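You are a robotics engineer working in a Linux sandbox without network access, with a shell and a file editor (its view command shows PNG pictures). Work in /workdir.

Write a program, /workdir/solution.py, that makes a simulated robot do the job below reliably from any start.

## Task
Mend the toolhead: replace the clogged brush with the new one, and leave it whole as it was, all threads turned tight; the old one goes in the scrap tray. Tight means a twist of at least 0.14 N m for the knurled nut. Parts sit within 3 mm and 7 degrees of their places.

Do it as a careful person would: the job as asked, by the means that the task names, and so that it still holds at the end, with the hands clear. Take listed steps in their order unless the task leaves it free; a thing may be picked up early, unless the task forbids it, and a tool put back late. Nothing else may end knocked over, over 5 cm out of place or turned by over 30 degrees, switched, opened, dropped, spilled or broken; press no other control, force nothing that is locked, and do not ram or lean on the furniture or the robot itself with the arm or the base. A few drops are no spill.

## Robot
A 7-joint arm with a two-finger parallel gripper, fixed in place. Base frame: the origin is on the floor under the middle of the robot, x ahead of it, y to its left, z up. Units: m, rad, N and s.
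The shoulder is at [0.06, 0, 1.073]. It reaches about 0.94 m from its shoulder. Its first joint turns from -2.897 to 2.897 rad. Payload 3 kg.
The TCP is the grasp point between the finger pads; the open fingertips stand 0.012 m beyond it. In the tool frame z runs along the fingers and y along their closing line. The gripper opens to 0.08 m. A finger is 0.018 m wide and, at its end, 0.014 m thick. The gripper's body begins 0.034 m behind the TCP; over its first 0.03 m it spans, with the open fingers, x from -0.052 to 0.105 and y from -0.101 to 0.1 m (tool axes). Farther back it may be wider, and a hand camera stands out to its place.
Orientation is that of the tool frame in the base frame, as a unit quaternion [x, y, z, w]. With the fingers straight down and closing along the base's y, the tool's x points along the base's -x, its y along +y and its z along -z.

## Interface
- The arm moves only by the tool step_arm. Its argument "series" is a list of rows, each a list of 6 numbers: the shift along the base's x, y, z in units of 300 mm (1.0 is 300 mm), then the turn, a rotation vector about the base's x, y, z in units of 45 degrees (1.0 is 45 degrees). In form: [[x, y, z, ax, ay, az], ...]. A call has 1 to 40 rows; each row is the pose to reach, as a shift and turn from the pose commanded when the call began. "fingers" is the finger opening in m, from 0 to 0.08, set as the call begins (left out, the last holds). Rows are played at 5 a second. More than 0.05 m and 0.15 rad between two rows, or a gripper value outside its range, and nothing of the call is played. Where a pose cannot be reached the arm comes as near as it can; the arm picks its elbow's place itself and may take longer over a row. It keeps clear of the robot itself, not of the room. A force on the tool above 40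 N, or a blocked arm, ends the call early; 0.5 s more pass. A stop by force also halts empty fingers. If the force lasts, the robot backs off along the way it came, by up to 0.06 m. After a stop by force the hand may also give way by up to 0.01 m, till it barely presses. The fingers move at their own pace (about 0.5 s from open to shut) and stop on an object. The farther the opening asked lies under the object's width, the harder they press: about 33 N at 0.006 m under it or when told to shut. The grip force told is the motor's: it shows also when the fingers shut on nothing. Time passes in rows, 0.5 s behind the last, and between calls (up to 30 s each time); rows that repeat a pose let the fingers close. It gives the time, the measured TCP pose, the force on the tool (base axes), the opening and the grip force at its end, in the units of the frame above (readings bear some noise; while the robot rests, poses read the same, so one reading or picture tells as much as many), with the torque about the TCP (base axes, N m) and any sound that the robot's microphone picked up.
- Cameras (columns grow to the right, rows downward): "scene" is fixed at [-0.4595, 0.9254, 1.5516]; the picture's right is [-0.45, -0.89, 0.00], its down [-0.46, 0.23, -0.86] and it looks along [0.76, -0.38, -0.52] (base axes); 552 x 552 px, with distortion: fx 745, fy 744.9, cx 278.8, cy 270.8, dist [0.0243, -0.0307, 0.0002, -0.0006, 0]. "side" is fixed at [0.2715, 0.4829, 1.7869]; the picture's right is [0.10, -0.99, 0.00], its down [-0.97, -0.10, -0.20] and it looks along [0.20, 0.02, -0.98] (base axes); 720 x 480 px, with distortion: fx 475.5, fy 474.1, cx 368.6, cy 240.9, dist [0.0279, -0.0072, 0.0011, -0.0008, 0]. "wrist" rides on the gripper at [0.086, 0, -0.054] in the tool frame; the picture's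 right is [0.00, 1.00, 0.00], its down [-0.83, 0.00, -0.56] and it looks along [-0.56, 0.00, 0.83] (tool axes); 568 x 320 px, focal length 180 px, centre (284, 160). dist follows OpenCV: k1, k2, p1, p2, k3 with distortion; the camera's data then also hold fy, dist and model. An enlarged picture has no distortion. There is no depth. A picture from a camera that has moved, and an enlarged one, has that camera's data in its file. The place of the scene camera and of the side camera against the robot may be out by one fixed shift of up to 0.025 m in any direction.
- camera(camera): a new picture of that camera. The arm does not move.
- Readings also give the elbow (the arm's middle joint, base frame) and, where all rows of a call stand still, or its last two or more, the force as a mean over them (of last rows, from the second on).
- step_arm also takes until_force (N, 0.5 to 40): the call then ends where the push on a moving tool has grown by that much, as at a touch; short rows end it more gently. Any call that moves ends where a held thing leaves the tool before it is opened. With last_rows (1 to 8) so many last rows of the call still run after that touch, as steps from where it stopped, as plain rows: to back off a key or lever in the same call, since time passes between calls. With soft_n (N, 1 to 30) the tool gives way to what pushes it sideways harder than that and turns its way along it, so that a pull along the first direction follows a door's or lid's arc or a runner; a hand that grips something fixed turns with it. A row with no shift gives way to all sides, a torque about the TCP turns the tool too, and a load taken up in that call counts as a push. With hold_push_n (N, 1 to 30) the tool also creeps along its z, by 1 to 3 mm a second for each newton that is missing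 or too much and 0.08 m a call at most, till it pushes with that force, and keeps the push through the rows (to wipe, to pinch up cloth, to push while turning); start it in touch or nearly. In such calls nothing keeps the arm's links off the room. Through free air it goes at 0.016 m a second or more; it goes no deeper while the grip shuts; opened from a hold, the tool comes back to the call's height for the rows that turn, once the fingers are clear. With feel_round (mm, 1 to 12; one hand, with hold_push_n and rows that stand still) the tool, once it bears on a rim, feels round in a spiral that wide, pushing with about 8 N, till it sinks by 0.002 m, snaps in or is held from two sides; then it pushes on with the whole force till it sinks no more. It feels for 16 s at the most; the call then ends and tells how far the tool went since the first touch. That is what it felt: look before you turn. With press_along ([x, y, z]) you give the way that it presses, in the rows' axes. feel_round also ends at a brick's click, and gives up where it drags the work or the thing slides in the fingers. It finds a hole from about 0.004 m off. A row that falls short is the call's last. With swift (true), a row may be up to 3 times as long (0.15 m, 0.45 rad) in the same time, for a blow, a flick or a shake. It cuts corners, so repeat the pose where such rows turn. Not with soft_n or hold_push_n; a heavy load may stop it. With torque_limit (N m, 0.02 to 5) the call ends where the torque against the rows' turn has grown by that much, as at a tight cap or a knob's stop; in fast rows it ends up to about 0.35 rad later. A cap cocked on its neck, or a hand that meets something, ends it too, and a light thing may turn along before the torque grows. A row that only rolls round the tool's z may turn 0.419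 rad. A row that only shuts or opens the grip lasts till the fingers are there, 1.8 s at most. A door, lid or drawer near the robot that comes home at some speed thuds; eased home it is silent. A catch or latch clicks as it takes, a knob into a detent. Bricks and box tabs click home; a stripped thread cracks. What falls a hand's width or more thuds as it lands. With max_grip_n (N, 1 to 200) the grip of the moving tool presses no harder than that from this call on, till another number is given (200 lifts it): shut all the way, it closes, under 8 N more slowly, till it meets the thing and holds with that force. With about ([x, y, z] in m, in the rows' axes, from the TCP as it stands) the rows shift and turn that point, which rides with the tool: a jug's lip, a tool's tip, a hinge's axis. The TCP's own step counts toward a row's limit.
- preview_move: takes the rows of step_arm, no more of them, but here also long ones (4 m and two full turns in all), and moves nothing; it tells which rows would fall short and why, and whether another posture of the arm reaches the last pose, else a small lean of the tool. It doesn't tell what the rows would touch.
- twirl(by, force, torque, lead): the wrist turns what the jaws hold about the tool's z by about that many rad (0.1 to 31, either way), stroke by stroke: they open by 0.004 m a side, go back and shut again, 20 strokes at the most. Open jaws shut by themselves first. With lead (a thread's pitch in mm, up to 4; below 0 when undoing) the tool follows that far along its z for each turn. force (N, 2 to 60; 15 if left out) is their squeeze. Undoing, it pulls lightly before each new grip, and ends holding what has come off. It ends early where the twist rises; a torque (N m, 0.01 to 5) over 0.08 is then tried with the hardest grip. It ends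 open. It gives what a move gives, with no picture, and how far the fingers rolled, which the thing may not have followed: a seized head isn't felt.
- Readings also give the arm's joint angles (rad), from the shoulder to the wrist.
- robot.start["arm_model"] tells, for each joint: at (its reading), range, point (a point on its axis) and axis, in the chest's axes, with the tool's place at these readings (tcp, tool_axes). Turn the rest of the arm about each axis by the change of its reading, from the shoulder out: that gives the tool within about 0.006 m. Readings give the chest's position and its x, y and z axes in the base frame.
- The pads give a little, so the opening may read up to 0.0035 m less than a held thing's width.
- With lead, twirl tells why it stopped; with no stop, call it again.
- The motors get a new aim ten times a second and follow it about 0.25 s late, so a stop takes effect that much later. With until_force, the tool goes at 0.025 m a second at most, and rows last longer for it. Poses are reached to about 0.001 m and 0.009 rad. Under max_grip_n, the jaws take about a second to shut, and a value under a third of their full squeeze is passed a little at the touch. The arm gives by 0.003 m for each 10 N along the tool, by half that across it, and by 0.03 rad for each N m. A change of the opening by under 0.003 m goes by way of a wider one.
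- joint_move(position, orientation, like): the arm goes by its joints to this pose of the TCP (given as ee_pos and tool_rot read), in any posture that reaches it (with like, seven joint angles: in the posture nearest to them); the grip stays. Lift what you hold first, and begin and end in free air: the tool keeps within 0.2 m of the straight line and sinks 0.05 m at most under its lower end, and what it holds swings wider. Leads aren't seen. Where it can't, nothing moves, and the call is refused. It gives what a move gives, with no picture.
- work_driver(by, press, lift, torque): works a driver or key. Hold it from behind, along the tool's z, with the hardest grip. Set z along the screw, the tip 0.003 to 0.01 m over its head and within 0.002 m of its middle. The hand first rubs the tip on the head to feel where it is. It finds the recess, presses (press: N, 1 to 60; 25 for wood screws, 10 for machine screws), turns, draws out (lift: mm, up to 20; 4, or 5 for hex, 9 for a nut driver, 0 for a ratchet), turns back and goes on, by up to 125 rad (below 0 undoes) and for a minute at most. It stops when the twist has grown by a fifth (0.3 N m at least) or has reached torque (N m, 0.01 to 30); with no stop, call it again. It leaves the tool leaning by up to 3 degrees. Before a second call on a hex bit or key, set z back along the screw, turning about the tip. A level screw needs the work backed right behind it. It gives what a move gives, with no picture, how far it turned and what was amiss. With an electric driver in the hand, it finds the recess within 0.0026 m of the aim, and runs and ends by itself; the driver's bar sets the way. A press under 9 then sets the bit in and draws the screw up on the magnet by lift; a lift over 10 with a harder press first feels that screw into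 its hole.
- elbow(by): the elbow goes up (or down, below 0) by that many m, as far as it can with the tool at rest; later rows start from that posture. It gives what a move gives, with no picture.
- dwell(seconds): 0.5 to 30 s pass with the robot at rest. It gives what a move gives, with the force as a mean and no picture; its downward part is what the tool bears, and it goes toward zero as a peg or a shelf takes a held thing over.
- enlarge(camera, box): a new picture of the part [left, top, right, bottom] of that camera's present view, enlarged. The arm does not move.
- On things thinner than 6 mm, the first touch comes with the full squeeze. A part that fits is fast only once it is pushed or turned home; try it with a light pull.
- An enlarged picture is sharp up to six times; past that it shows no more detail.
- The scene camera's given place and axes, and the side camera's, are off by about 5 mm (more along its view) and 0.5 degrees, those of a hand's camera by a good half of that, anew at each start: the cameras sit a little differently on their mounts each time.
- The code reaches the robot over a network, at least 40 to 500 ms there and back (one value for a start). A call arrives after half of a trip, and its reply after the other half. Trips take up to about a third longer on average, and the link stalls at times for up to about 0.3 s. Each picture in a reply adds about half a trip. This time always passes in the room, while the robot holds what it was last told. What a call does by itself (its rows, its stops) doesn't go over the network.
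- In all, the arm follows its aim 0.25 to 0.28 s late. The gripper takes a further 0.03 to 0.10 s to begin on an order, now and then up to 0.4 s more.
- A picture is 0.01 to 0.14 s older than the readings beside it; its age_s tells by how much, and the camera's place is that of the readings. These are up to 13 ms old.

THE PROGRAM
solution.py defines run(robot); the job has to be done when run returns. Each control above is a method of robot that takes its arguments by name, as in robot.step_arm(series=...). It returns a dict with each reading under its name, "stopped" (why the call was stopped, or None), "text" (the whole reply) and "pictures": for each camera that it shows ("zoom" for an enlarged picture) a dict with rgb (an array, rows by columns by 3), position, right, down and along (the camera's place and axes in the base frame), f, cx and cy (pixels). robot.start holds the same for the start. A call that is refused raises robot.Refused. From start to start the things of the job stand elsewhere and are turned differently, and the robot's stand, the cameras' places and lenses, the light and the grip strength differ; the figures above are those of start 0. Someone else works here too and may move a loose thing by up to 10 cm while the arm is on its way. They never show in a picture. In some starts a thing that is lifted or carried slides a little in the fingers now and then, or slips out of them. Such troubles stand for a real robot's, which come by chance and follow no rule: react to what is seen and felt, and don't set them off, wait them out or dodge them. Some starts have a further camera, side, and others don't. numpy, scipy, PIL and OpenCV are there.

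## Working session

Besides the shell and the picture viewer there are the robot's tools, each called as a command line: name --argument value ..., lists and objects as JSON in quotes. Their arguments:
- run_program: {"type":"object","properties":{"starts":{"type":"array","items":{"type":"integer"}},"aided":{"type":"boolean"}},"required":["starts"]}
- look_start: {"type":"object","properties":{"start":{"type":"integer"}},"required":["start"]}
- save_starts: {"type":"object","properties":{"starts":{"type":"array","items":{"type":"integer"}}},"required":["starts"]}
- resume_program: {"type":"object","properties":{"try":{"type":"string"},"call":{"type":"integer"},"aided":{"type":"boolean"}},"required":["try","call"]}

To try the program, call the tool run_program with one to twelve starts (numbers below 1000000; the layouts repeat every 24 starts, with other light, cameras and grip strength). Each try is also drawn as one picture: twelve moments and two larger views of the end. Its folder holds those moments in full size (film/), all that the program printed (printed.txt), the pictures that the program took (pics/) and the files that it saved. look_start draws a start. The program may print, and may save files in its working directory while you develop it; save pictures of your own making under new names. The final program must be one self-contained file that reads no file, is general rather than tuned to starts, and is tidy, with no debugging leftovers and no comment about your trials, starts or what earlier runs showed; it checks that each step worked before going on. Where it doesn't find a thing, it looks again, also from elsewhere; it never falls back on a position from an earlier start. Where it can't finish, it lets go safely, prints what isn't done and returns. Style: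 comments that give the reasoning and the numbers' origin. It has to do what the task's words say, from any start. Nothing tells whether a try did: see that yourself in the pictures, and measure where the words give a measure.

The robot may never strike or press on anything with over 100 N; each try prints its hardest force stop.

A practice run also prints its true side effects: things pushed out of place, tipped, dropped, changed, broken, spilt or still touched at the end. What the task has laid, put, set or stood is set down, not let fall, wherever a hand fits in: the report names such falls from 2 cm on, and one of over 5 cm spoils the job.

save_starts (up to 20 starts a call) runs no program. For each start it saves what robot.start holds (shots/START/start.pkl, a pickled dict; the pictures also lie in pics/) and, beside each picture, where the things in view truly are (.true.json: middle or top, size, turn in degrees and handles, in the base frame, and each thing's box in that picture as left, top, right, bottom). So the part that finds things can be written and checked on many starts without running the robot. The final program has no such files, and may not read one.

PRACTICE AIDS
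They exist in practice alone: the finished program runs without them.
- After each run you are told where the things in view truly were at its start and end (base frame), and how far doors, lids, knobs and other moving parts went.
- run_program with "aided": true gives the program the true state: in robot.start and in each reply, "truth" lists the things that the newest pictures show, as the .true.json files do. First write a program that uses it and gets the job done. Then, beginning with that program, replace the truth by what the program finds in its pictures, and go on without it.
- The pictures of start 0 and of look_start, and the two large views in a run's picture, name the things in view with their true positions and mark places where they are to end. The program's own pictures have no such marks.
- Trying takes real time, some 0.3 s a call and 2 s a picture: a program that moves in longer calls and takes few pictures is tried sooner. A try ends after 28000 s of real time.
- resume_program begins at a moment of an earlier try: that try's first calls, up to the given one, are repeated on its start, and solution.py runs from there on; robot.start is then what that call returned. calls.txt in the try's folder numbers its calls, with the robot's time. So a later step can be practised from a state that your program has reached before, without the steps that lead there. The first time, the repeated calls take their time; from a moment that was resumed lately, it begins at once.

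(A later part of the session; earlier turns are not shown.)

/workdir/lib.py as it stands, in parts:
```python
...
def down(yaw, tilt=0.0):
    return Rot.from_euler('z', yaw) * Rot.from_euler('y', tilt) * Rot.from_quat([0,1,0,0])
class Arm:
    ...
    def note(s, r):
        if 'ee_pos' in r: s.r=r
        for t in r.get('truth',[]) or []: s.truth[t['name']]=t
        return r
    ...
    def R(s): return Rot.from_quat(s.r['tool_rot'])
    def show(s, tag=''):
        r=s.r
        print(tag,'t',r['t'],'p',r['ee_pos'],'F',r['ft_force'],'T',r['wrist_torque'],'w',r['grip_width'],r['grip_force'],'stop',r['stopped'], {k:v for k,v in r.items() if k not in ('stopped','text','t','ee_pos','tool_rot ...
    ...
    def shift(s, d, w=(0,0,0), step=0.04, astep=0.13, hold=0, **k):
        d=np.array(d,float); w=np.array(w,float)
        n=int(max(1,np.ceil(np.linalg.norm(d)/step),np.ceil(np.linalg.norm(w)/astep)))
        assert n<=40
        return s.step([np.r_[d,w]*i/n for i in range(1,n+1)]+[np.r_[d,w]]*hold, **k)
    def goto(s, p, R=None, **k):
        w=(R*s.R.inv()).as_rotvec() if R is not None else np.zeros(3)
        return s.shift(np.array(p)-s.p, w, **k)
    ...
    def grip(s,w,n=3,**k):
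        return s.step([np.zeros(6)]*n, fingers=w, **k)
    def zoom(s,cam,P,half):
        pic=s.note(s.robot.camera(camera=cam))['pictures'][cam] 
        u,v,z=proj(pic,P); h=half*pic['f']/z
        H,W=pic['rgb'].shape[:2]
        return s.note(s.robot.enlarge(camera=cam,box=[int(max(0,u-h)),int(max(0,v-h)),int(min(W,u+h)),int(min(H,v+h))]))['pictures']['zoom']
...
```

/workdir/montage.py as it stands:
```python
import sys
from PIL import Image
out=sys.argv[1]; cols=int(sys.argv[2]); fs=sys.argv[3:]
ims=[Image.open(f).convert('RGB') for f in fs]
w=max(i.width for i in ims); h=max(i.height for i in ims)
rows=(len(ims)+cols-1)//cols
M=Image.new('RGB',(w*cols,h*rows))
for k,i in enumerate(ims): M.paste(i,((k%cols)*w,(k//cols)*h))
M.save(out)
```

resume_program --try "004_start2" --call 27 --aided true

```text
start 2: the program ran to its end; ended at 56 s after 19 calls; force stops 0; side effects: none; picture: runs/006_start2/film.png
truly, at the start (base frame, m): new brush middle [0.406, 0.696, 0.806], turned -13.0 degrees; knurled nut middle [0.438, 0.509, 0.834], turned -45.0 degrees; storage cap middle [0.438, 0.509, 0.849], turned -45.0 degrees; clogged brush middle [0.438, 0.509, 0.832], turned -45.0 degrees; scrap tray top [0.559, 0.382, 0.744], turned -18.0 degrees
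truly, at the end (base frame, m): new brush middle [0.406, 0.696, 0.806], turned -13.0 degrees; brass sleeve middle [0.438, 0.509, 0.846], turned -44.0 degrees; knurled nut middle [0.438, 0.509, 0.834], turned -44.0 degrees; storage cap middle [0.258, 0.58, 0.794], turned -45.0 degrees; clogged brush middle [0.438, 0.509, 0.832], turned -44.0 degrees; scrap tray top [0.559, 0.382, 0.744], turned -18.0 degrees; toolhead body middle [0.438, 0.509, 0.783], turned -44.0 degrees; scrap tray middle [0.559, 0.382, 0.755], turned -18.0 degrees; brush block middle [0.372, 0.704, 0.766], turned -13.0 degrees; leaflet middle [0.708, 0.722, 0.873], turned -27.0 degrees
up t 35.6 p [0.4379, 0.5065, 1.0108] F [-0.6, -0.2, -0.4] T [0.02, 0.0, -0.02] w 0.0435 25.0 stop None {}
down t 42.2 p [0.2576, 0.5798, 0.8304] F [0.6, -0.2, -0.1] T [0.0, 0.02, 0.0] w 0.0435 25.0 stop stopped in row 7: the force on the tool changed by as much as was asked; the commanded pose now lies on the row's line, as far along as the tool got {'stopped in row 7': "the force on the tool changed by as much as was asked; the commanded pose now lies on the row's line, as far along as the tool got"}
 t 51.4 p [0.4388, 0.5084, 0.8711] F [-0.1, 0.3, 0.3] T [0.0, 0.01, 0.0] w 0.0497 0.0 stop None {}
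palm t 54.7 p [0.4374, 0.5089, 0.8597] F [0.1, 0.0, -0.1] T [-0.01, 0.0, 0.01] w 0.0497 0.0 stop stopped in row 13: the force on the tool changed by as much as was asked; the commanded pose now lies on the row's line, as far along as the tool got {'stopped in row 13': "the force on the tool changed by as much as was asked; the commanded pose now lies on the row's line, as far along as the tool got"}
{'name': 'clogged brush', 'centre': [0.438, 0.509, 0.832], 'size': [0.019, 0.019, 0.124], 'yaw': -44.0, 'tilt': 0, 'foot_top_z': [0.77, 0.894]}
```

```bash
cd /workdir; python3 montage.py /tmp/v/a.png 2 $(ls runs/006_start2/pics/*zoom.png | tail -4); tail -3 runs/006_start2/calls.txt
```

```text
44 55.4 s enlarge
45 55.8 s camera
46 56.2 s enlarge
```

View /tmp/v/a.png

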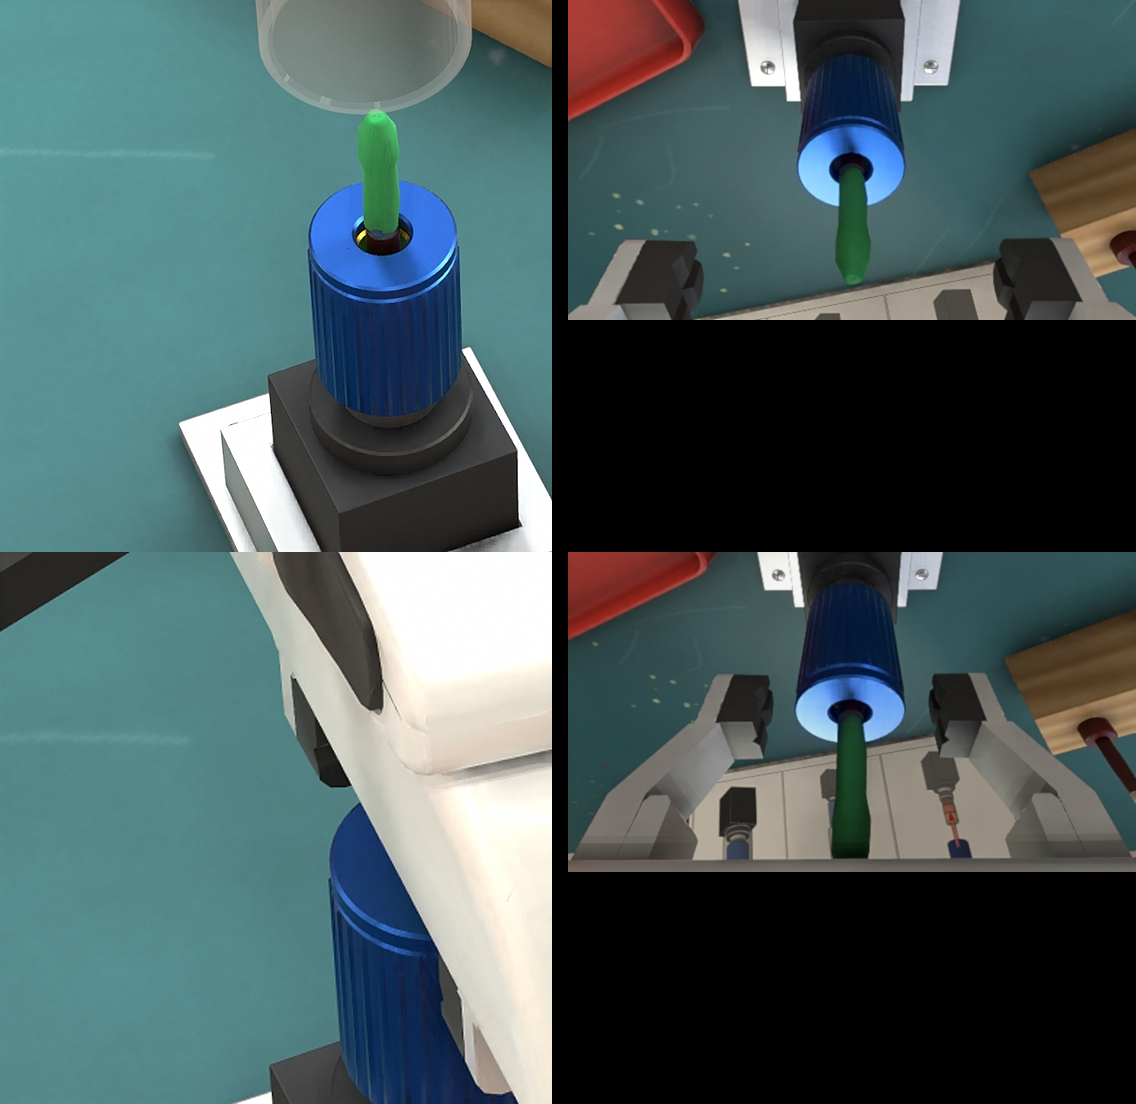

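```bash
cd /workdir
cat > e1.py <<'EOF'
def run(robot):
    a=Arm(robot)
    x,y=0.438,0.509; R=down(np.pi/4)
    a.shift([0,0,0.002],fingers=0.04); a.show()
    for i in range(4):
        r=a.note(robot.twirl(by=-12,force=25,torque=0.5,lead=-1.5)); a.show('twirl'); print(r['text'].split('chest axes')[1][60:], r['text'][:300])
        print({k:(t['yaw'],t['centre']) for k,t in a.truth.items() if 'centre' in t and k in('knurled nut','toolhead body')})
        if r['grip_force']>5: break
    a.zoom('wrist',[x,y,0.86],0.05)
EOF
cat lib.py e1.py > solution.py
```

```text
(no output)
```

resume_program --try "006_start2" --call 46 --aided true

```text
start 2: the program ran to its end; ended at 155 s after 5 calls; force stops 0; side effects: pen nut is still touched; picture: runs/007_start2/film.png
truly, at the start (base frame, m): new brush middle [0.406, 0.696, 0.806], turned -13.0 degrees; knurled nut middle [0.438, 0.509, 0.834], turned -45.0 degrees; storage cap middle [0.438, 0.509, 0.849], turned -45.0 degrees; clogged brush middle [0.438, 0.509, 0.832], turned -45.0 degrees; scrap tray top [0.559, 0.382, 0.744], turned -18.0 degrees
truly, at the end (base frame, m): new brush middle [0.406, 0.696, 0.806], turned -13.0 degrees; knurled nut middle [0.438, 0.51, 0.844], turned -177.0 degrees; storage cap middle [0.258, 0.58, 0.794], turned -45.0 degrees; clogged brush middle [0.437, 0.51, 0.832], turned -44.0 degrees; scrap tray top [0.559, 0.382, 0.744], turned -18.0 degrees; toolhead body middle [0.438, 0.509, 0.783], turned -44.0 degrees; scrap tray middle [0.559, 0.382, 0.755], turned -18.0 degrees; brush block middle [0.372, 0.704, 0.766], turned -13.0 degrees; leaflet middle [0.708, 0.722, 0.873], turned -27.0 degrees
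 t 57.3 p [0.4382, 0.5081, 0.8617] F [-0.7, -0.2, 0.0] T [0.03, -0.01, -0.02] w 0.0397 0.1 stop None {}
twirl t 108.4 p [0.4369, 0.5096, 0.8662] F [0.4, 0.5, 0.0] T [0.0, -0.04, 0.01] w 0.0487 0.0 stop None {'mean force': [0.04, 0.11, -0.16], 'fingers rolled': -12.008, 'strokes': 5}
s rolled: -12.008
strokes: 5 t: 108.4
ee_pos: [0.4369, 0.5096, 0.8662]
tool_rot: [0.994, 0.108, 0.002, 0.009]
ft_force: [0.4, 0.5, 0.0]
mean force: [0.04, 0.11, -0.16]
wrist_torque: [0.0, -0.04, 0.01]
grip_width: 0.0487
grip_force: 0.0
joint angles: [0.278, 0.679, 0.726, 1.854, -0.606, 0.855, -2.046]
elbow: [0.2832, 0.1219, 1.2
{'knurled nut': (-77.0, [0.438, 0.509, 0.837]), 'toolhead body': (-45.0, [0.438, 0.509, 0.783])}
twirl t 154.0 p [0.4381, 0.5094, 0.8745] F [0.3, -0.8, 0.5] T [0.04, -0.03, 0.03] w 0.0313 25.3 stop it has come off its thread and is still held {'fingers rolled': -10.821, 'strokes': 4}
s rolled: -10.821
strokes: 4
stopped: it has come off its thread and is still held t: 154.0
ee_pos: [0.4381, 0.5094, 0.8745]
tool_rot: [0.691, 0.722, -0.002, 0.007]
ft_force: [0.3, -0.8, 0.5]
wrist_torque: [0.04, -0.03, 0.03]
grip_width: 0.0313
grip_force: 25.3
joint angles: [0.113, 0.782, 0.934, 1.838, -0.792, 0.949, -3.344]
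elbow: [0.3101, 0.0948, 1.2615]
chest position: [0.0, -
{'knurled nut': (-177.0, [0.438, 0.51, 0.844]), 'toolhead body': (-44.0, [0.438, 0.509, 0.783])}
```

```bash
cd /workdir; tail -7 runs/007_start2/calls.txt
cat > e1.py <<'EOF'
def run(robot):
    a=Arm(robot)
    x,y=0.438,0.509; R=down(np.pi/4)
    a.shift([0,0,0.04],step=0.005); a.show(); a.shift([0,0,0.06],step=0.02); a.show()
    a.zoom('scene',[x,y,0.84],0.05)
    w=(R*a.R.inv()).as_rotvec(); print(w)
    if w[2]>0: w=w-np.array([0,0,2*np.pi])
    print(a.r['joint angles'], a.r["joints allow a turn about the tool's z of"])
    w=(R*a.R.inv()).as_rotvec()
    a.shift([0,0,0],w/2); print(a.r['joint angles'])
    a.goto([0.32,0.53,0.97],R); a.goto([0.32,0.53,0.805],R); print(a.r['joint angles'])
    a.shift([0,0,-0.025],step=0.002,until_force=3); a.show('down')
    a.grip(0.06); a.shift([0,0,0.16])
    a.goto([x,y,0.95],R); a.goto([x,y,0.88],R); 
    a.zoom('wrist',[x,y,0.835],0.025)
    a.zoom('wrist',[x,y,0.88],0.045)
    a.goto([x,y,1.0],R); 
    a.zoom('scene',[x,y,0.84],0.05)
    print(a.truth)
EOF
cat lib.py e1.py > solution.py
```

```text
45 55.3 s camera
46 55.7 s enlarge
47 57.3 s step_arm
48 108.4 s twirl
49 154.0 s twirl
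50 154.3 s camera
51 154.7 s enlarge
```

resume_program --try "007_start2" --call 51 --aided true

```text
start 2: the program ran to its end; ended at 191 s after 19 calls; force stops 1, the hardest at 40 N; side effects: none; picture: runs/008_start2/film.png
truly, at the start (base frame, m): new brush middle [0.406, 0.696, 0.806], turned -13.0 degrees; knurled nut middle [0.438, 0.509, 0.834], turned -45.0 degrees; storage cap middle [0.438, 0.509, 0.849], turned -45.0 degrees; clogged brush middle [0.438, 0.509, 0.832], turned -45.0 degrees; scrap tray top [0.559, 0.382, 0.744], turned -18.0 degrees
truly, at the end (base frame, m): new brush middle [0.406, 0.696, 0.806], turned -13.0 degrees; rubber buffer middle [0.437, 0.508, 0.834], turned -45.0 degrees; brass sleeve middle [0.437, 0.508, 0.846], turned -45.0 degrees; knurled nut middle [0.323, 0.528, 0.762], turned 135.0 degrees; storage cap middle [0.258, 0.58, 0.794], turned -45.0 degrees; clogged brush middle [0.437, 0.508, 0.832], turned -45.0 degrees; scrap tray top [0.559, 0.382, 0.744], turned -18.0 degrees; toolhead body middle [0.438, 0.509, 0.783], turned -45.0 degrees; scrap tray middle [0.559, 0.382, 0.755], turned -18.0 degrees; brush block middle [0.372, 0.704, 0.766], turned -13.0 degrees; leaflet middle [0.708, 0.722, 0.873], turned -27.0 degrees
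 t 170.6 p [0.4362, 0.5104, 0.9158] F [-0.7, -0.2, -0.4] T [0.03, -0.01, -0.02] w 0.0314 25.0 stop None {}
 t 172.0 p [0.4366, 0.5098, 0.9766] F [-1.4, -0.2, -0.6] T [0.02, 0.03, 0.02] w 0.0314 25.0 stop None {}
[ 0.0144 -0.0224 -2.0064]
[0.307, 0.457, 0.709, 1.817, -0.36, 1.016, -1.625] [3.84, -2.269]
[0.44, 0.41, 0.552, 1.833, -0.26, 0.977, -0.688]
[0.737, 0.569, 0.37, 2.049, -0.346, 0.581, 0.562]
down t 181.0 p [0.3199, 0.5317, 0.8143] F [1.2, -0.5, 1.7] T [0.08, 0.14, 0.02] w 0.0314 25.4 stop stopped in row 3: the force on the tool changed by as much as was asked; the commanded pose now lies on the row's line, as far along as the tool got {'stops so far': '1, the hardest at 40 N', 'stopped in row 3': "the force on the tool changed by as much as was asked; the commanded pose now lies on the row's line, as far along as the tool got"}
{'new brush': {'name': 'new brush', 'centre': [0.406, 0.696, 0.806], 'size': [0.019, 0.019, 0.124], 'yaw': -13.0, 'tilt': 0, 'foot_top_z': [0.744, 0.868]}, 'brass sleeve': {'name': 'brass sleeve', 'centre': [0.437, 0.508, 0.846], 'size': [0.021, 0.021, 0.012], 'yaw': -45.0, 'tilt': 0, 'foot_top_z': [0.84, 0.852]}, 'knurled nut': {'name': 'knurled nut', 'centre': [0.323, 0.528, 0.762], 'size': [0.032, 0.032, 0.044], 'yaw': 135.0, 'tilt': 0, 'foot_top_z': [0.74, 0.784]}, 'storage cap': {'name': 'storage cap', 'centre': [0.258, 0.58, 0.794], 'size': [0.044, 0.044, 0.109], 'yaw': -45.0, 'tilt': 0, 'foot_top_z': [0.74, 0.849]}, 'clogged brush': {'name': 'clogged brush', 'centre': [0.437, 0.508, 0.832], 'size': [0.019, 0.019, 0.124], 'yaw': -45.0, 'tilt': 0, 'foot_top_z': [0.77, 0.894]}, 'scrap tray': {'name': 'scrap tray', 'centre': [0.559, 0.382, 0.755], 'size': [0.18, 0.11, 0.03], 'yaw': -18.0, 'tilt': 0, 'foot_top_z': [0.74, 0.77]}, 'toolhead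 body': {'name': 'toolhead body', 'centre': [0.438, 0.509, 0.783], 'size': [0.044, 0.044, 0.07], 'yaw': -45.0, 'tilt': 0, 'foot_top_z': [0.748, 0.818]}, 'brush block': {'name': 'brush block', 'centre': [0.372, 0.704, 0.766], 'size': [0.13, 0.05, 0.052], 'yaw': -13.0, 'tilt': 0, 'foot_top_z': [0.74, 0.792]}, 'leaflet': {'name': 'leaflet', 'centre': [0.708, 0.722, 0.873], 'size': [0.42, 0.193, 0.265], 'yaw': -27.0, 'tilt': 0, 'foot_top_z': [0.74, 1.005]}, 'rubber buffer': {'name': 'rubber buffer', 'centre': [0.437, 0.508, 0.834], 'size': [0.021, 0.021, 0.012], 'yaw': -45.0, 'tilt': 0, 'foot_top_z': [0.828, 0.84]}}
```

```bash
cd /workdir; python3 montage.py /tmp/v/a.png 2 $(ls runs/008_start2/pics/*zoom.png | tail -4); tail -3 runs/008_start2/calls.txt
```

```text
68 190.2 s step_arm
69 190.4 s camera
70 190.8 s enlarge
```

View /tmp/v/a.png

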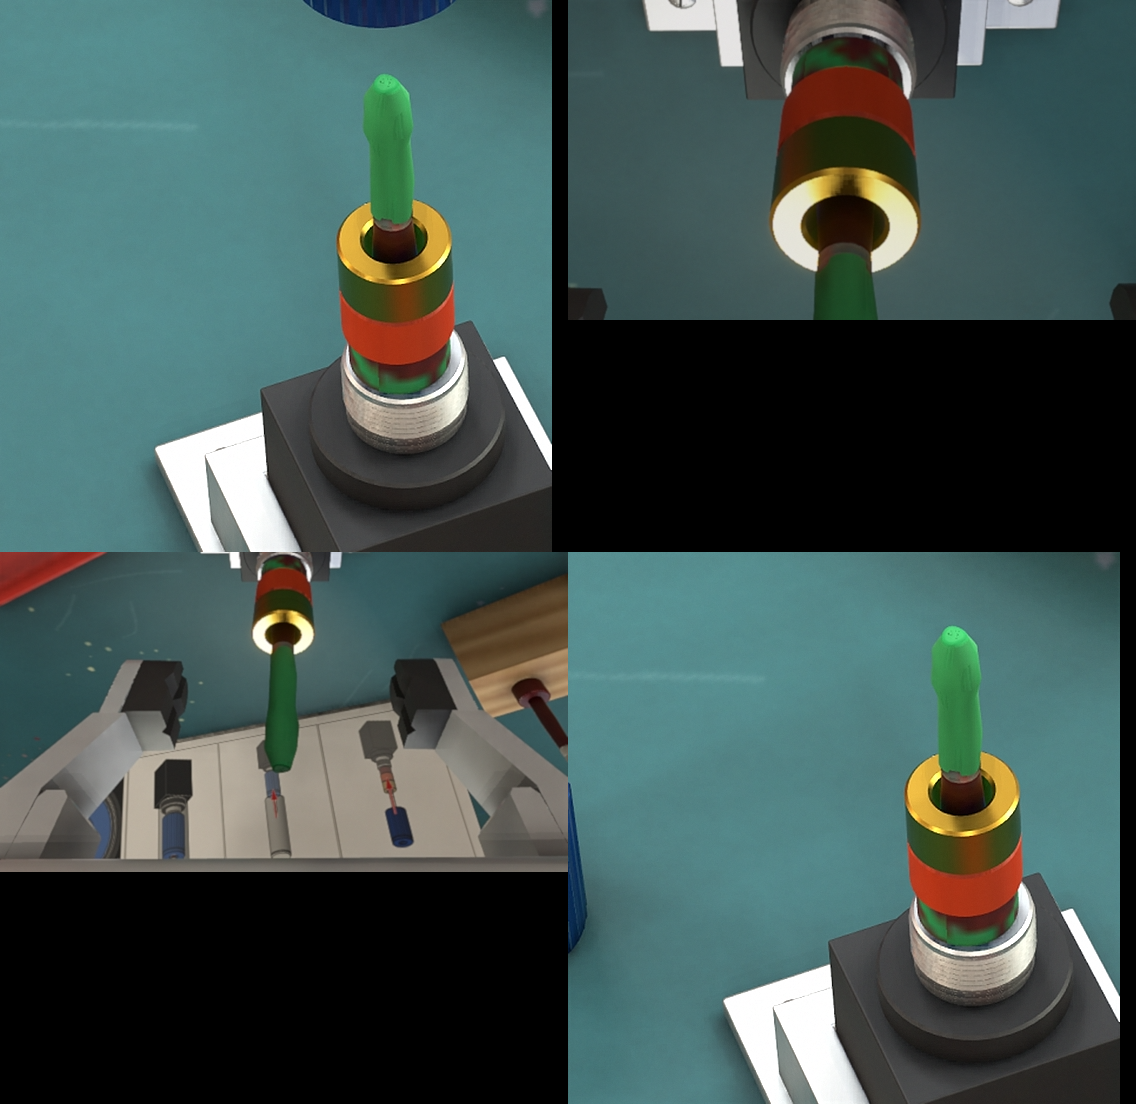

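```bash
cd /workdir
cat > lib.py <<'EOF'
import numpy as np, cv2
from scipy.spatial.transform import Rotation as Rot
np.set_printoptions(precision=4, suppress=True, linewidth=200)
def down(yaw, tilt=0.0):
    # yaw: direction in which the camera looks; tilt>0: camera side on top
    return Rot.from_euler('z', yaw) * Rot.from_euler('y', tilt) * Rot.from_quat([0,1,0,0])
class Arm:
    def __init__(s, robot):
        s.robot=robot; s.r=robot.start; s.truth={}; s.note(robot.start)
        if 'ee_pos' not in s.r: s.note(robot.dwell(seconds=0.5))
        s.sync()
    def sync(s): s.cp=s.p; s.cR=s.R
    def note(s, r):
        if 'ee_pos' in r: s.r=r
        for t in r.get('truth',[]) or []: s.truth[t['name']]=t
        return r
    @property
    def p(s): return np.array(s.r['ee_pos'])
    @property
    def R(s): return Rot.from_quat(s.r['tool_rot'])
    def show(s, tag=''):
        r=s.r
        print(tag,'t',r['t'],'p',r['ee_pos'],'e',np.round((s.p-s.cp)*1e3,1),np.round((s.R*s.cR.inv()).as_rotvec()*1e3),'F',r.get('mean force',r['ft_force']),'T',r['wrist_torque'],'w',r['grip_width'],r['grip_force'],(r['stopped'] or '')[:70], {k:v for k,v in r.items() if not k.startswith('stopped') and k not in ('mean force','text','t','ee_pos','tool_rot','ft_force','wrist_torque','grip_width','grip_force','joint angles','elbow','chest position','chest axes','truth','pictures','arm_model',"joints allow a turn about the tool's z of")} or '')
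    def tr(s,*names):
        print('    ',{k:(t.get('centre',t.get('top')),t['yaw'],t.get('tilt')) for k,t in s.truth.items() if any(n in k for n in names)})
    def step(s, rows, **k):
        rows=np.array(rows,float)
        ser=[[float(x) for x in list(r[:3]/0.3)+list(r[3:]/(np.pi/4))] for r in rows]
        r=s.note(s.robot.step_arm(series=ser, **k))
        if r['stopped'] or 'hold_push_n' in k or 'soft_n' in k:
            d=rows[-1,:3]; L=np.linalg.norm(d)
            if L>1e-6 and r['stopped'] and 'row\'s line' in r['stopped']:
                f=(s.p-s.cp)@d/L/L
                s.cp=s.cp+f*d; s.cR=Rot.from_rotvec(f*rows[-1,3:])*s.cR
            else: s.sync()
        else:
            s.cp=s.cp+rows[-1,:3]; s.cR=Rot.from_rotvec(rows[-1,3:])*s.cR
        return r
    def shift(s, d, w=(0,0,0), step=0.04, astep=0.13, hold=0, **k):
        d=np.array(d,float); w=np.array(w,float)
        n=int(max(1,np.ceil(np.linalg.norm(d)/step),np.ceil(np.linalg.norm(w)/astep)))
        assert n<=40
        return s.step([np.r_[d,w]*i/n for i in range(1,n+1)]+[np.r_[d,w]]*hold, **k)
    def goto(s, p, R=None, **k):
        w=(R*s.cR.inv()).as_rotvec() if R is not None else np.zeros(3)
        return s.shift(np.array(p)-s.cp, w, **k)
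    def grip(s,w,n=3,**k):
        return s.step([np.zeros(6)]*n, fingers=w, **k)
    def zoom(s,cam,P,half):
        pic=s.note(s.robot.camera(camera=cam))['pictures'][cam]
        u,v,z=proj(pic,P); h=half*pic['f']/z
        H,W=pic['rgb'].shape[:2]
        return s.note(s.robot.enlarge(camera=cam,box=[int(max(0,u-h)),int(max(0,v-h)),int(min(W,u+h)),int(min(H,v+h))]))['pictures']['zoom']
def proj(pic,P):
    d=np.array(P)-pic['position']; z=d@pic['along']
    return pic['cx']+pic['f']*(d@pic['right'])/z, pic['cy']+pic['f']*(d@pic['down'])/z, z
EOF
cat > e1.py <<'EOF'
def run(robot):
    a=Arm(robot)
    P=np.array([0.45,0.5,1.05]); R=down(np.pi/4)
    a.goto(P,R); a.show('first'); 
    a.note(robot.dwell(seconds=3)); a.show('dwell')
    for d in ([0,0,.03],[0,0,-.03],[.03,0,0],[-.03,0,0],[0,.03,0],[0,-.03,0]):
        a.goto(P+d); a.goto(P); a.show(str(d))
    for i in range(6):
        a.shift([0,0,-0.01]); a.show('dn')
    for i in range(6):
        a.shift([0.0005,0,0]); a.show('x+')
    for i in range(8):
        a.shift([-0.0005,0,0]); a.show('x-')
    a.goto(P)
    for yaw in (np.pi/4-np.pi/2,np.pi/4-np.pi*0.75,np.pi/4-np.pi,np.pi/4-np.pi*1.25):
        a.goto(P,down(yaw)); print(yaw,a.r['joint angles'])
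        a.goto(P,down(yaw,0.85)); a.show('tilt'); print(a.r['joint angles'],a.r['elbow'])
        for i in range(3):
            a.shift([0,0,-0.02]); a.show('dn')
        if abs(yaw+np.pi/4)<0.01: a.zoom('scene',a.p,0.14); a.zoom('side',a.p,0.14)
        a.goto(P,down(yaw))
    a.grip(0.03)
    a.zoom('wrist',a.p,0.03)
EOF
cat lib.py e1.py > solution.py
```

```text
(no output)
```

run_program --starts '[2]' --aided true

```text
start 2: the program ran to its end; ended at 82 s after 66 calls; force stops 0; side effects: none; picture: runs/009_start2/film.png
truly, at the start (base frame, m): new brush middle [0.406, 0.696, 0.806], turned -13.0 degrees; knurled nut middle [0.438, 0.509, 0.834], turned -45.0 degrees; storage cap middle [0.438, 0.509, 0.849], turned -45.0 degrees; clogged brush middle [0.438, 0.509, 0.832], turned -45.0 degrees; scrap tray top [0.559, 0.382, 0.744], turned -18.0 degrees
truly, at the end (base frame, m): new brush middle [0.406, 0.696, 0.806], turned -13.0 degrees; knurled nut middle [0.438, 0.509, 0.834], turned -45.0 degrees; storage cap middle [0.438, 0.509, 0.849], turned -45.0 degrees; clogged brush middle [0.438, 0.509, 0.832], turned -45.0 degrees; scrap tray top [0.559, 0.382, 0.744], turned -18.0 degrees; toolhead body middle [0.438, 0.509, 0.783], turned -45.0 degrees; scrap tray middle [0.559, 0.382, 0.755], turned -18.0 degrees; brush block middle [0.372, 0.704, 0.766], turned -13.0 degrees; leaflet middle [0.708, 0.722, 0.873], turned -27.0 degrees
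7, 1.0304] e [-0.9  0.7  0.4] [-2. -1.  2.] F [-0.4, -0.2, -0.2] T [-0.01, 0.0, 0.02] w 0.0801 0.0  
dn t 47.1 p [0.4494, 0.5006, 1.0119] e [-0.6  0.6  1.9] [-1. -3.  4.] F [-0.5, 0.2, 1.3] T [-0.02, 0.0, -0.01] w 0.0801 0.0  
dn t 48.1 p [0.4502, 0.4999, 0.9904] e [ 0.2 -0.1  0.4] [-1. -3.  4.] F [0.5, 0.7, 0.2] T [0.03, 0.02, 0.01] w 0.0801 0.0  
-1.5707963267948966 [1.932, 0.661, -1.278, 1.721, 0.668, 1.272, 2.073]
tilt t 56.7 p [0.4496, 0.5004, 1.0503] e [-0.4  0.4  0.3] [ 4. -3. -1.] F [0.3, 0.0, -0.4] T [0.0, -0.01, -0.02] w 0.0801 0.0  
[1.916, 0.244, -1.121, 2.135, 1.457, 0.714, 1.342] [0.0905, 0.1298, 1.3689]
dn t 57.6 p [0.4497, 0.4994, 1.0318] e [-0.3 -0.6  1.8] [ 3. -1. -2.] F [-0.2, -0.3, 0.6] T [0.0, -0.02, 0.02] w 0.0801 0.1  
dn t 58.9 p [0.4492, 0.4994, 1.0098] e [-0.8 -0.6 -0.2] [ 3. -1. -1.] F [0.4, 0.7, -0.5] T [-0.01, -0.02, -0.03] w 0.0801 0.1  
dn t 59.8 p [0.449, 0.4994, 0.9908] e [-1.  -0.6  0.8] [ 3. -1. -1.] F [0.7, -0.6, -0.7] T [0.02, 0.03, -0.01] w 0.0801 0.1  
-2.356194490192345 [1.906, 1.513, -1.92, 1.658, 1.478, 1.908, 2.073]
tilt t 65.7 p [0.4493, 0.4993, 1.0501] e [-0.7 -0.7  0.1] [-271. -266.  333.] F [-0.3, -0.4, 0.0] T [0.03, 0.01, 0.0] w 0.0801 0.1  
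[2.365, 1.382, -1.67, 2.215, 1.967, 0.897, 1.77] [-0.1021, 0.2753, 1.139]
dn t 66.7 p [0.4496, 0.4995, 1.0304] e [-0.4 -0.5  0.4] [-275. -266.  332.] F [-0.4, 0.9, -0.2] T [0.04, 0.02, -0.02] w 0.0801 0.1  
dn t 67.7 p [0.4491, 0.5007, 1.0101] e [-0.9  0.7  0.1] [-273. -265.  332.] F [-0.1, -1.3, 0.1] T [0.06, 0.04, -0.01] w 0.0801 0.1  
dn t 68.6 p [0.4487, 0.5017, 0.9892] e [-1.3  1.7 -0.8] [-271. -266.  333.] F [-0.1, -0.9, 0.2] T [-0.04, 0.0, -0.03] w 0.0801 0.1  
-3.141592653589793 [1.84, 1.66, -2.046, 1.658, 1.627, 2.049, 2.072]
tilt t 73.4 p [0.4496, 0.4978, 1.0498] e [-0.4 -2.2 -0.2] [-775.  362. 1046.] F [0.6, 0.0, 0.5] T [-0.01, -0.03, -0.01] w 0.0801 0.0  {'out of reach, approached as far as the arm can': 'row 4 (row 4: joint 2, 7 at its end (1 is at the shoulder); short by 0.002 m and 0.07 rad)'}
[2.11, 1.724, -1.946, 1.899, 1.503, 1.562, 2.073] [-0.0373, 0.3103, 1.0559]
dn t 74.4 p [0.4502, 0.4976, 1.0289] e [ 0.2 -2.4 -1.1] [-775.  362. 1057.] F [-0.2, 0.3, 0.9] T [-0.01, -0.01, -0.01] w 0.0801 0.0  
dn t 76.1 p [0.4506, 0.4974, 1.0096] e [ 0.6 -2.6 -0.4] [-777.  360. 1056.] F [-0.4, -0.2, -1.2] T [-0.04, 0.0, 0.0] w 0.0801 0.0  
dn t 77.1 p [0.4503, 0.4975, 0.9899] e [ 0.3 -2.5 -0.1] [-778.  356. 1063.] F [-0.6, -0.1, -0.3] T [0.0, 0.0, 0.0] w 0.0801 0.2
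```

```bash
cd /workdir; head -42 runs/009_start2/printed.txt | sed 's/ F \[.*//' ; python3 montage.py /tmp/v/a.png 3 $(ls runs/009_start2/pics/*zoom.png | tail -3)
```

```text
first t 3.2 p [0.4495, 0.5008, 1.0512] e [-0.5  0.8  1.2] [0. 0. 0.]
dwell t 6.9 p [0.449, 0.5008, 1.0511] e [-1.   0.8  1.1] [0. 0. 0.]
[0, 0, 0.03] t 8.9 p [0.45, 0.5002, 1.051] e [0.  0.2 1. ] [0. 0. 0.]
[0, 0, -0.03] t 10.8 p [0.4499, 0.4985, 1.0492] e [-0.1 -1.5 -0.8] [0. 0. 0.]
[0.03, 0, 0] t 12.8 p [0.4496, 0.4994, 1.0475] e [-0.4 -0.6 -2.5] [-2. -1. -1.]
[-0.03, 0, 0] t 14.9 p [0.4484, 0.5006, 1.0493] e [-1.6  0.6 -0.7] [-1.  2.  0.]
[0, 0.03, 0] t 17.0 p [0.4486, 0.5013, 1.0494] e [-1.4  1.3 -0.6] [2. 1. 0.]
[0, -0.03, 0] t 18.9 p [0.4486, 0.502, 1.0496] e [-1.4  2.  -0.4] [-3.  1. -1.]
dn t 19.9 p [0.4501, 0.5016, 1.0399] e [ 0.1  1.6 -0.1] [0. 0. 0.]
dn t 20.9 p [0.4493, 0.5011, 1.0291] e [-0.7  1.1 -0.9] [0. 0. 0.]
dn t 21.8 p [0.4497, 0.5014, 1.019] e [-0.3  1.4 -1. ] [0. 0. 0.]
dn t 22.8 p [0.4494, 0.5012, 1.0097] e [-0.6  1.2 -0.3] [0. 0. 0.]
dn t 23.8 p [0.4502, 0.5017, 0.9996] e [ 0.2  1.7 -0.4] [0. 0. 0.]
dn t 24.8 p [0.4497, 0.5002, 0.9896] e [-0.3  0.2 -0.4] [0. 0. 0.]
x+ t 25.7 p [0.4505, 0.5006, 0.9902] e [0.  0.6 0.2] [0. 0. 0.]
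x+ t 26.7 p [0.4504, 0.5005, 0.9901] e [-0.6  0.5  0.1] [0. 0. 0.]
x+ t 27.7 p [0.4509, 0.4996, 0.9904] e [-0.6 -0.4  0.4] [0. 0. 0.]
x+ t 28.7 p [0.4518, 0.5001, 0.9902] e [-0.2  0.1  0.2] [0. 0. 0.]
x+ t 29.7 p [0.4517, 0.5001, 0.9903] e [-0.8  0.1  0.3] [0. 0. 0.]
x+ t 30.7 p [0.4526, 0.5004, 0.9899] e [-0.4  0.4 -0.1] [0. 0. 0.]
x- t 31.7 p [0.4525, 0.5004, 0.99] e [0.  0.4 0. ] [0. 0. 0.]
x- t 32.6 p [0.4516, 0.5002, 0.9892] e [-0.4  0.2 -0.8] [0. 0. 0.]
x- t 33.6 p [0.4517, 0.5002, 0.9892] e [ 0.2  0.2 -0.8] [0. 0. 0.]
x- t 34.6 p [0.4517, 0.5002, 0.9892] e [ 0.7  0.2 -0.8] [0. 0. 0.]
x- t 35.6 p [0.4503, 0.5007, 0.9892] e [-0.2  0.7 -0.8] [0. 0. 0.]
x- t 36.5 p [0.4492, 0.5004, 0.9901] e [-0.8  0.4  0.1] [0. 0. 0.]
x- t 37.5 p [0.4492, 0.5004, 0.9902] e [-0.3  0.4  0.2] [0. 0. 0.]
x- t 38.5 p [0.4492, 0.5004, 0.9902] e [0.2 0.4 0.2] [0. 0. 0.]
-0.7853981633974483 [0.742, 0.284, 0.187, 1.752, -0.059, 1.114, 1.735]
tilt t 45.2 p [0.4496, 0.4998, 1.0501] e [-0.4 -0.2  0.1] [-1.  0.  2.]
[0.428, 0.347, 0.305, 1.785, 0.801, 1.229, 1.14] [0.2167, 0.0983, 1.3439]
dn t 46.2 p [0.4491, 0.5007, 1.0304] e [-0.9  0.7  0.4] [-2. -1.  2.]
dn t 47.1 p [0.4494, 0.5006, 1.0119] e [-0.6  0.6  1.9] [-1. -3.  4.]
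dn t 48.1 p [0.4502, 0.4999, 0.9904] e [ 0.2 -0.1  0.4] [-1. -3.  4.]
-1.5707963267948966 [1.932, 0.661, -1.278, 1.721, 0.668, 1.272, 2.073]
tilt t 56.7 p [0.4496, 0.5004, 1.0503] e [-0.4  0.4  0.3] [ 4. -3. -1.]
[1.916, 0.244, -1.121, 2.135, 1.457, 0.714, 1.342] [0.0905, 0.1298, 1.3689]
dn t 57.6 p [0.4497, 0.4994, 1.0318] e [-0.3 -0.6  1.8] [ 3. -1. -2.]
dn t 58.9 p [0.4492, 0.4994, 1.0098] e [-0.8 -0.6 -0.2] [ 3. -1. -1.]
dn t 59.8 p [0.449, 0.4994, 0.9908] e [-1.  -0.6  0.8] [ 3. -1. -1.]
-2.356194490192345 [1.906, 1.513, -1.92, 1.658, 1.478, 1.908, 2.073]
tilt t 65.7 p [0.4493, 0.4993, 1.0501] e [-0.7 -0.7  0.1] [-271. -266.  333.]
```

View /tmp/v/a.png

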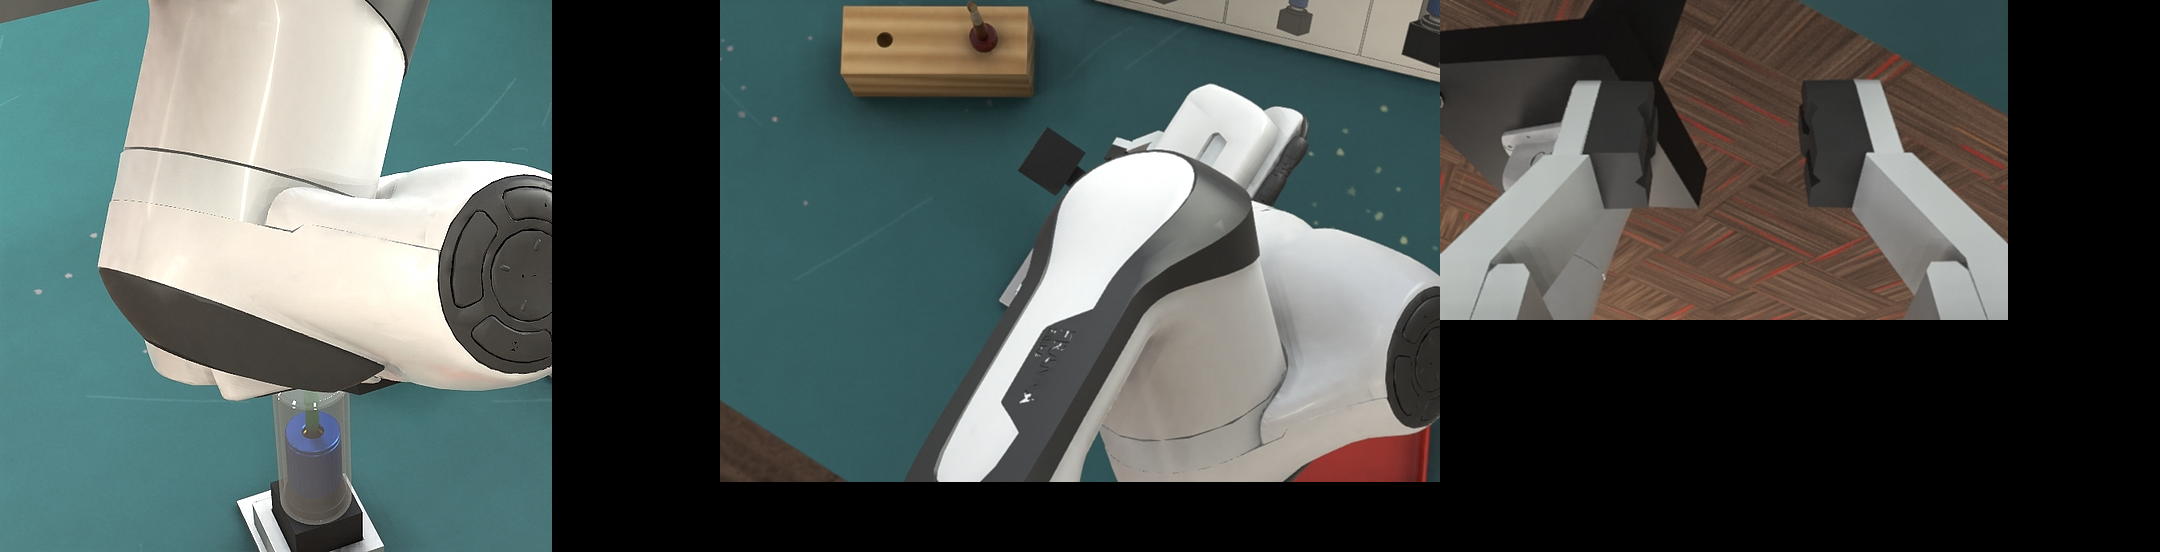

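```bash
cd /workdir
cat >> lib.py <<'EOF'
def servo(a,P,tol=0.0004,n=5,**k):
    P=np.array(P)
    a.goto(P,**k)
    for i in range(n):
        e=P-a.p
        if np.linalg.norm(e)<tol: break
        a.shift(0.7*e)
def line(a,xy,z1,dz=0.006,tag=None,**k):
    z0=a.p[2]; n=int(np.ceil(abs(z1-z0)/dz))
    for i in range(n):
        e=np.array(xy)-a.p[:2]
        r=a.shift([*(0.5*e),(z1-z0)/n],step=0.003,**k)
        if tag: a.show(tag)
        if r['stopped']: return r
EOF
cat > e1.py <<'EOF'
def run(robot):
    a=Arm(robot)
    x,y=0.4375,0.5085; R=down(-np.pi/4,np.radians(50)); zt=R.apply([0,0,1])
    P=np.array([x,y,0.840])-0.001*zt
    a.goto(P+[0,0,0.13],R,fingers=0.045); servo(a,P+[0,0,0.07])
    a.zoom('wrist',[x,y,0.85],0.03)
    a.goto(P+[0,0,0.0],step=0.004,until_force=4); a.show('dn')
    servo(a,P); a.show('at')
    a.zoom('wrist',[x,y,0.85],0.03)
    a.grip(0.0,n=5); a.show('grip'); a.tr('brass','rubber','clogged')
    a.zoom('scene',[x,y,0.85],0.06)
    line(a,a.p[:2],0.915,dz=0.01,tag='up'); a.tr('brass','rubber','clogged')
    a.zoom('wrist',a.p,0.02)
    a.shift([0,0,0.03])
    x,y=0.406,0.696
    R2=down(np.radians(200),np.radians(50))
    a.goto([x,y,0.95],down(np.radians(80),np.radians(30))); a.goto([x,y,0.95],R2); print(a.r['joint angles'])
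    P=np.array([x,y,0.89])-0.001*R2.apply([0,0,1])
    servo(a,P); a.show('over')
    a.zoom('wrist',a.p,0.02);a.tr('brass','rubber','new')
    a.zoom('scene',[x,y,0.85],0.06)
    line(a,P[:2],0.81,dz=0.01,tag='dn',until_force=3); a.tr('brass','rubber','new')
    a.grip(0.04); a.tr('brass','rubber','new')
    a.shift([0,0,0.12],step=0.02)
    a.zoom('scene',[x,y,0.83],0.06);a.tr('brass','rubber','new')
EOF
cat lib.py e1.py > solution.py
```

```text
(no output)
```

resume_program --try "008_start2" --call 70 --aided true

```text
start 2: the program ran to its end; ended at 251 s after 52 calls; force stops 1, the hardest at 40 N; side effects: none; picture: runs/010_start2/film.png
truly, at the start (base frame, m): new brush middle [0.406, 0.696, 0.806], turned -13.0 degrees; knurled nut middle [0.438, 0.509, 0.834], turned -45.0 degrees; storage cap middle [0.438, 0.509, 0.849], turned -45.0 degrees; clogged brush middle [0.438, 0.509, 0.832], turned -45.0 degrees; scrap tray top [0.559, 0.382, 0.744], turned -18.0 degrees
truly, at the end (base frame, m): new brush middle [0.406, 0.696, 0.806], turned -13.0 degrees; rubber buffer middle [0.434, 0.647, 0.751], turned -44.0 degrees; brass sleeve middle [0.513, 0.678, 0.746], turned -79.0 degrees; knurled nut middle [0.323, 0.528, 0.762], turned 135.0 degrees; storage cap middle [0.258, 0.58, 0.794], turned -45.0 degrees; clogged brush middle [0.438, 0.508, 0.832], turned -45.0 degrees; scrap tray top [0.559, 0.382, 0.744], turned -18.0 degrees; brush block middle [0.372, 0.704, 0.766], turned -13.0 degrees; toolhead body middle [0.438, 0.509, 0.783], turned -45.0 degrees; leaflet middle [0.708, 0.722, 0.873], turned -27.0 degrees; scrap tray middle [0.559, 0.382, 0.755], turned -18.0 degrees
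5, -0.9, -0.7] T [0.01, 0.04, -0.01] w 0.0206 25.6  {'out of reach, approached as far as the arm can': 'row 2 (row 2: the arm is stretched; short by 0.004 m and 0.0 rad)', 'stops so far': '1, the hardest at 40 N'}
dn t 241.2 p [0.4109, 0.6123, 0.885] e [  61.5 -535.    10.7] [-213. -240. 3060.] F [0.6, 0.1, 0.0] T [0.0, -0.01, -0.02] w 0.0206 24.8  {'out of reach, approached as far as the arm can': 'row 2 (row 2: the arm is stretched; short by 0.005 m and 0.0 rad)', 'stops so far': '1, the hardest at 40 N'}
dn t 242.6 p [0.4097, 0.6143, 0.884] e [  63.1 -574.7   19.3] [-217. -240. 3055.] F [-0.5, 0.2, -0.2] T [-0.01, 0.01, -0.01] w 0.0206 24.7  {'out of reach, approached as far as the arm can': 'row 2 (row 2: the arm is stretched; short by 0.004 m and 0.0 rad)', 'stops so far': '1, the hardest at 40 N'}
dn t 243.8 p [0.4088, 0.6149, 0.8837] e [  64.4 -614.8   28.6] [-220. -238. 3056.] F [-0.2, 0.7, 0.5] T [0.01, 0.03, 0.0] w 0.0206 25.5  {'out of reach, approached as far as the arm can': 'row 2 (row 2: the arm is stretched; short by 0.006 m and 0.0 rad)', 'stops so far': '1, the hardest at 40 N'}
dn t 245.0 p [0.4073, 0.6158, 0.8823] e [  64.7 -654.4   36.8] [-220. -238. 3056.] F [0.2, 0.8, -1.4] T [-0.06, -0.01, -0.02] w 0.0206 25.0  {'out of reach, approached as far as the arm can': 'row 2 (row 2: the arm is stretched; short by 0.005 m and 0.0 rad)', 'stops so far': '1, the hardest at 40 N'}
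dn t 246.2 p [0.4057, 0.6167, 0.8815] e [  64.1 -693.4   45.6] [-225. -229. 3058.] F [1.0, -0.8, 0.1] T [-0.02, -0.01, -0.01] w 0.0206 24.4  {'out of reach, approached as far as the arm can': 'row 2 (row 2: the arm is stretched; short by 0.005 m and 0.0 rad)', 'stops so far': '1, the hardest at 40 N'}
dn t 247.4 p [0.4055, 0.6174, 0.8807] e [  64.1 -732.3   54.4] [-229. -230. 3057.] F [0.5, -0.5, -0.3] T [0.01, -0.01, -0.01] w 0.0206 24.9  {'out of reach, approached as far as the arm can': 'row 2 (row 2: the arm is stretched; short by 0.005 m and 0.0 rad)', 'stops so far': '1, the hardest at 40 N'}
     {'new brush': ([0.406, 0.696, 0.806], -13.0, 0), 'rubber buffer': ([0.406, 0.618, 0.874], 16.0, 12), 'brass sleeve': ([0.404, 0.617, 0.886], 16.0, 12)}
     {'new brush': ([0.406, 0.696, 0.806], -13.0, 0), 'rubber buffer': ([0.434, 0.647, 0.751], -44.0, 90), 'brass sleeve': ([0.513, 0.678, 0.746], -79.0, 180)}
     {'new brush': ([0.406, 0.696, 0.806], -13.0, 0), 'rubber buffer': ([0.434, 0.647, 0.751], -44.0, 90), 'brass sleeve': ([0.513, 0.678, 0.746], -79.0, 180)}
```

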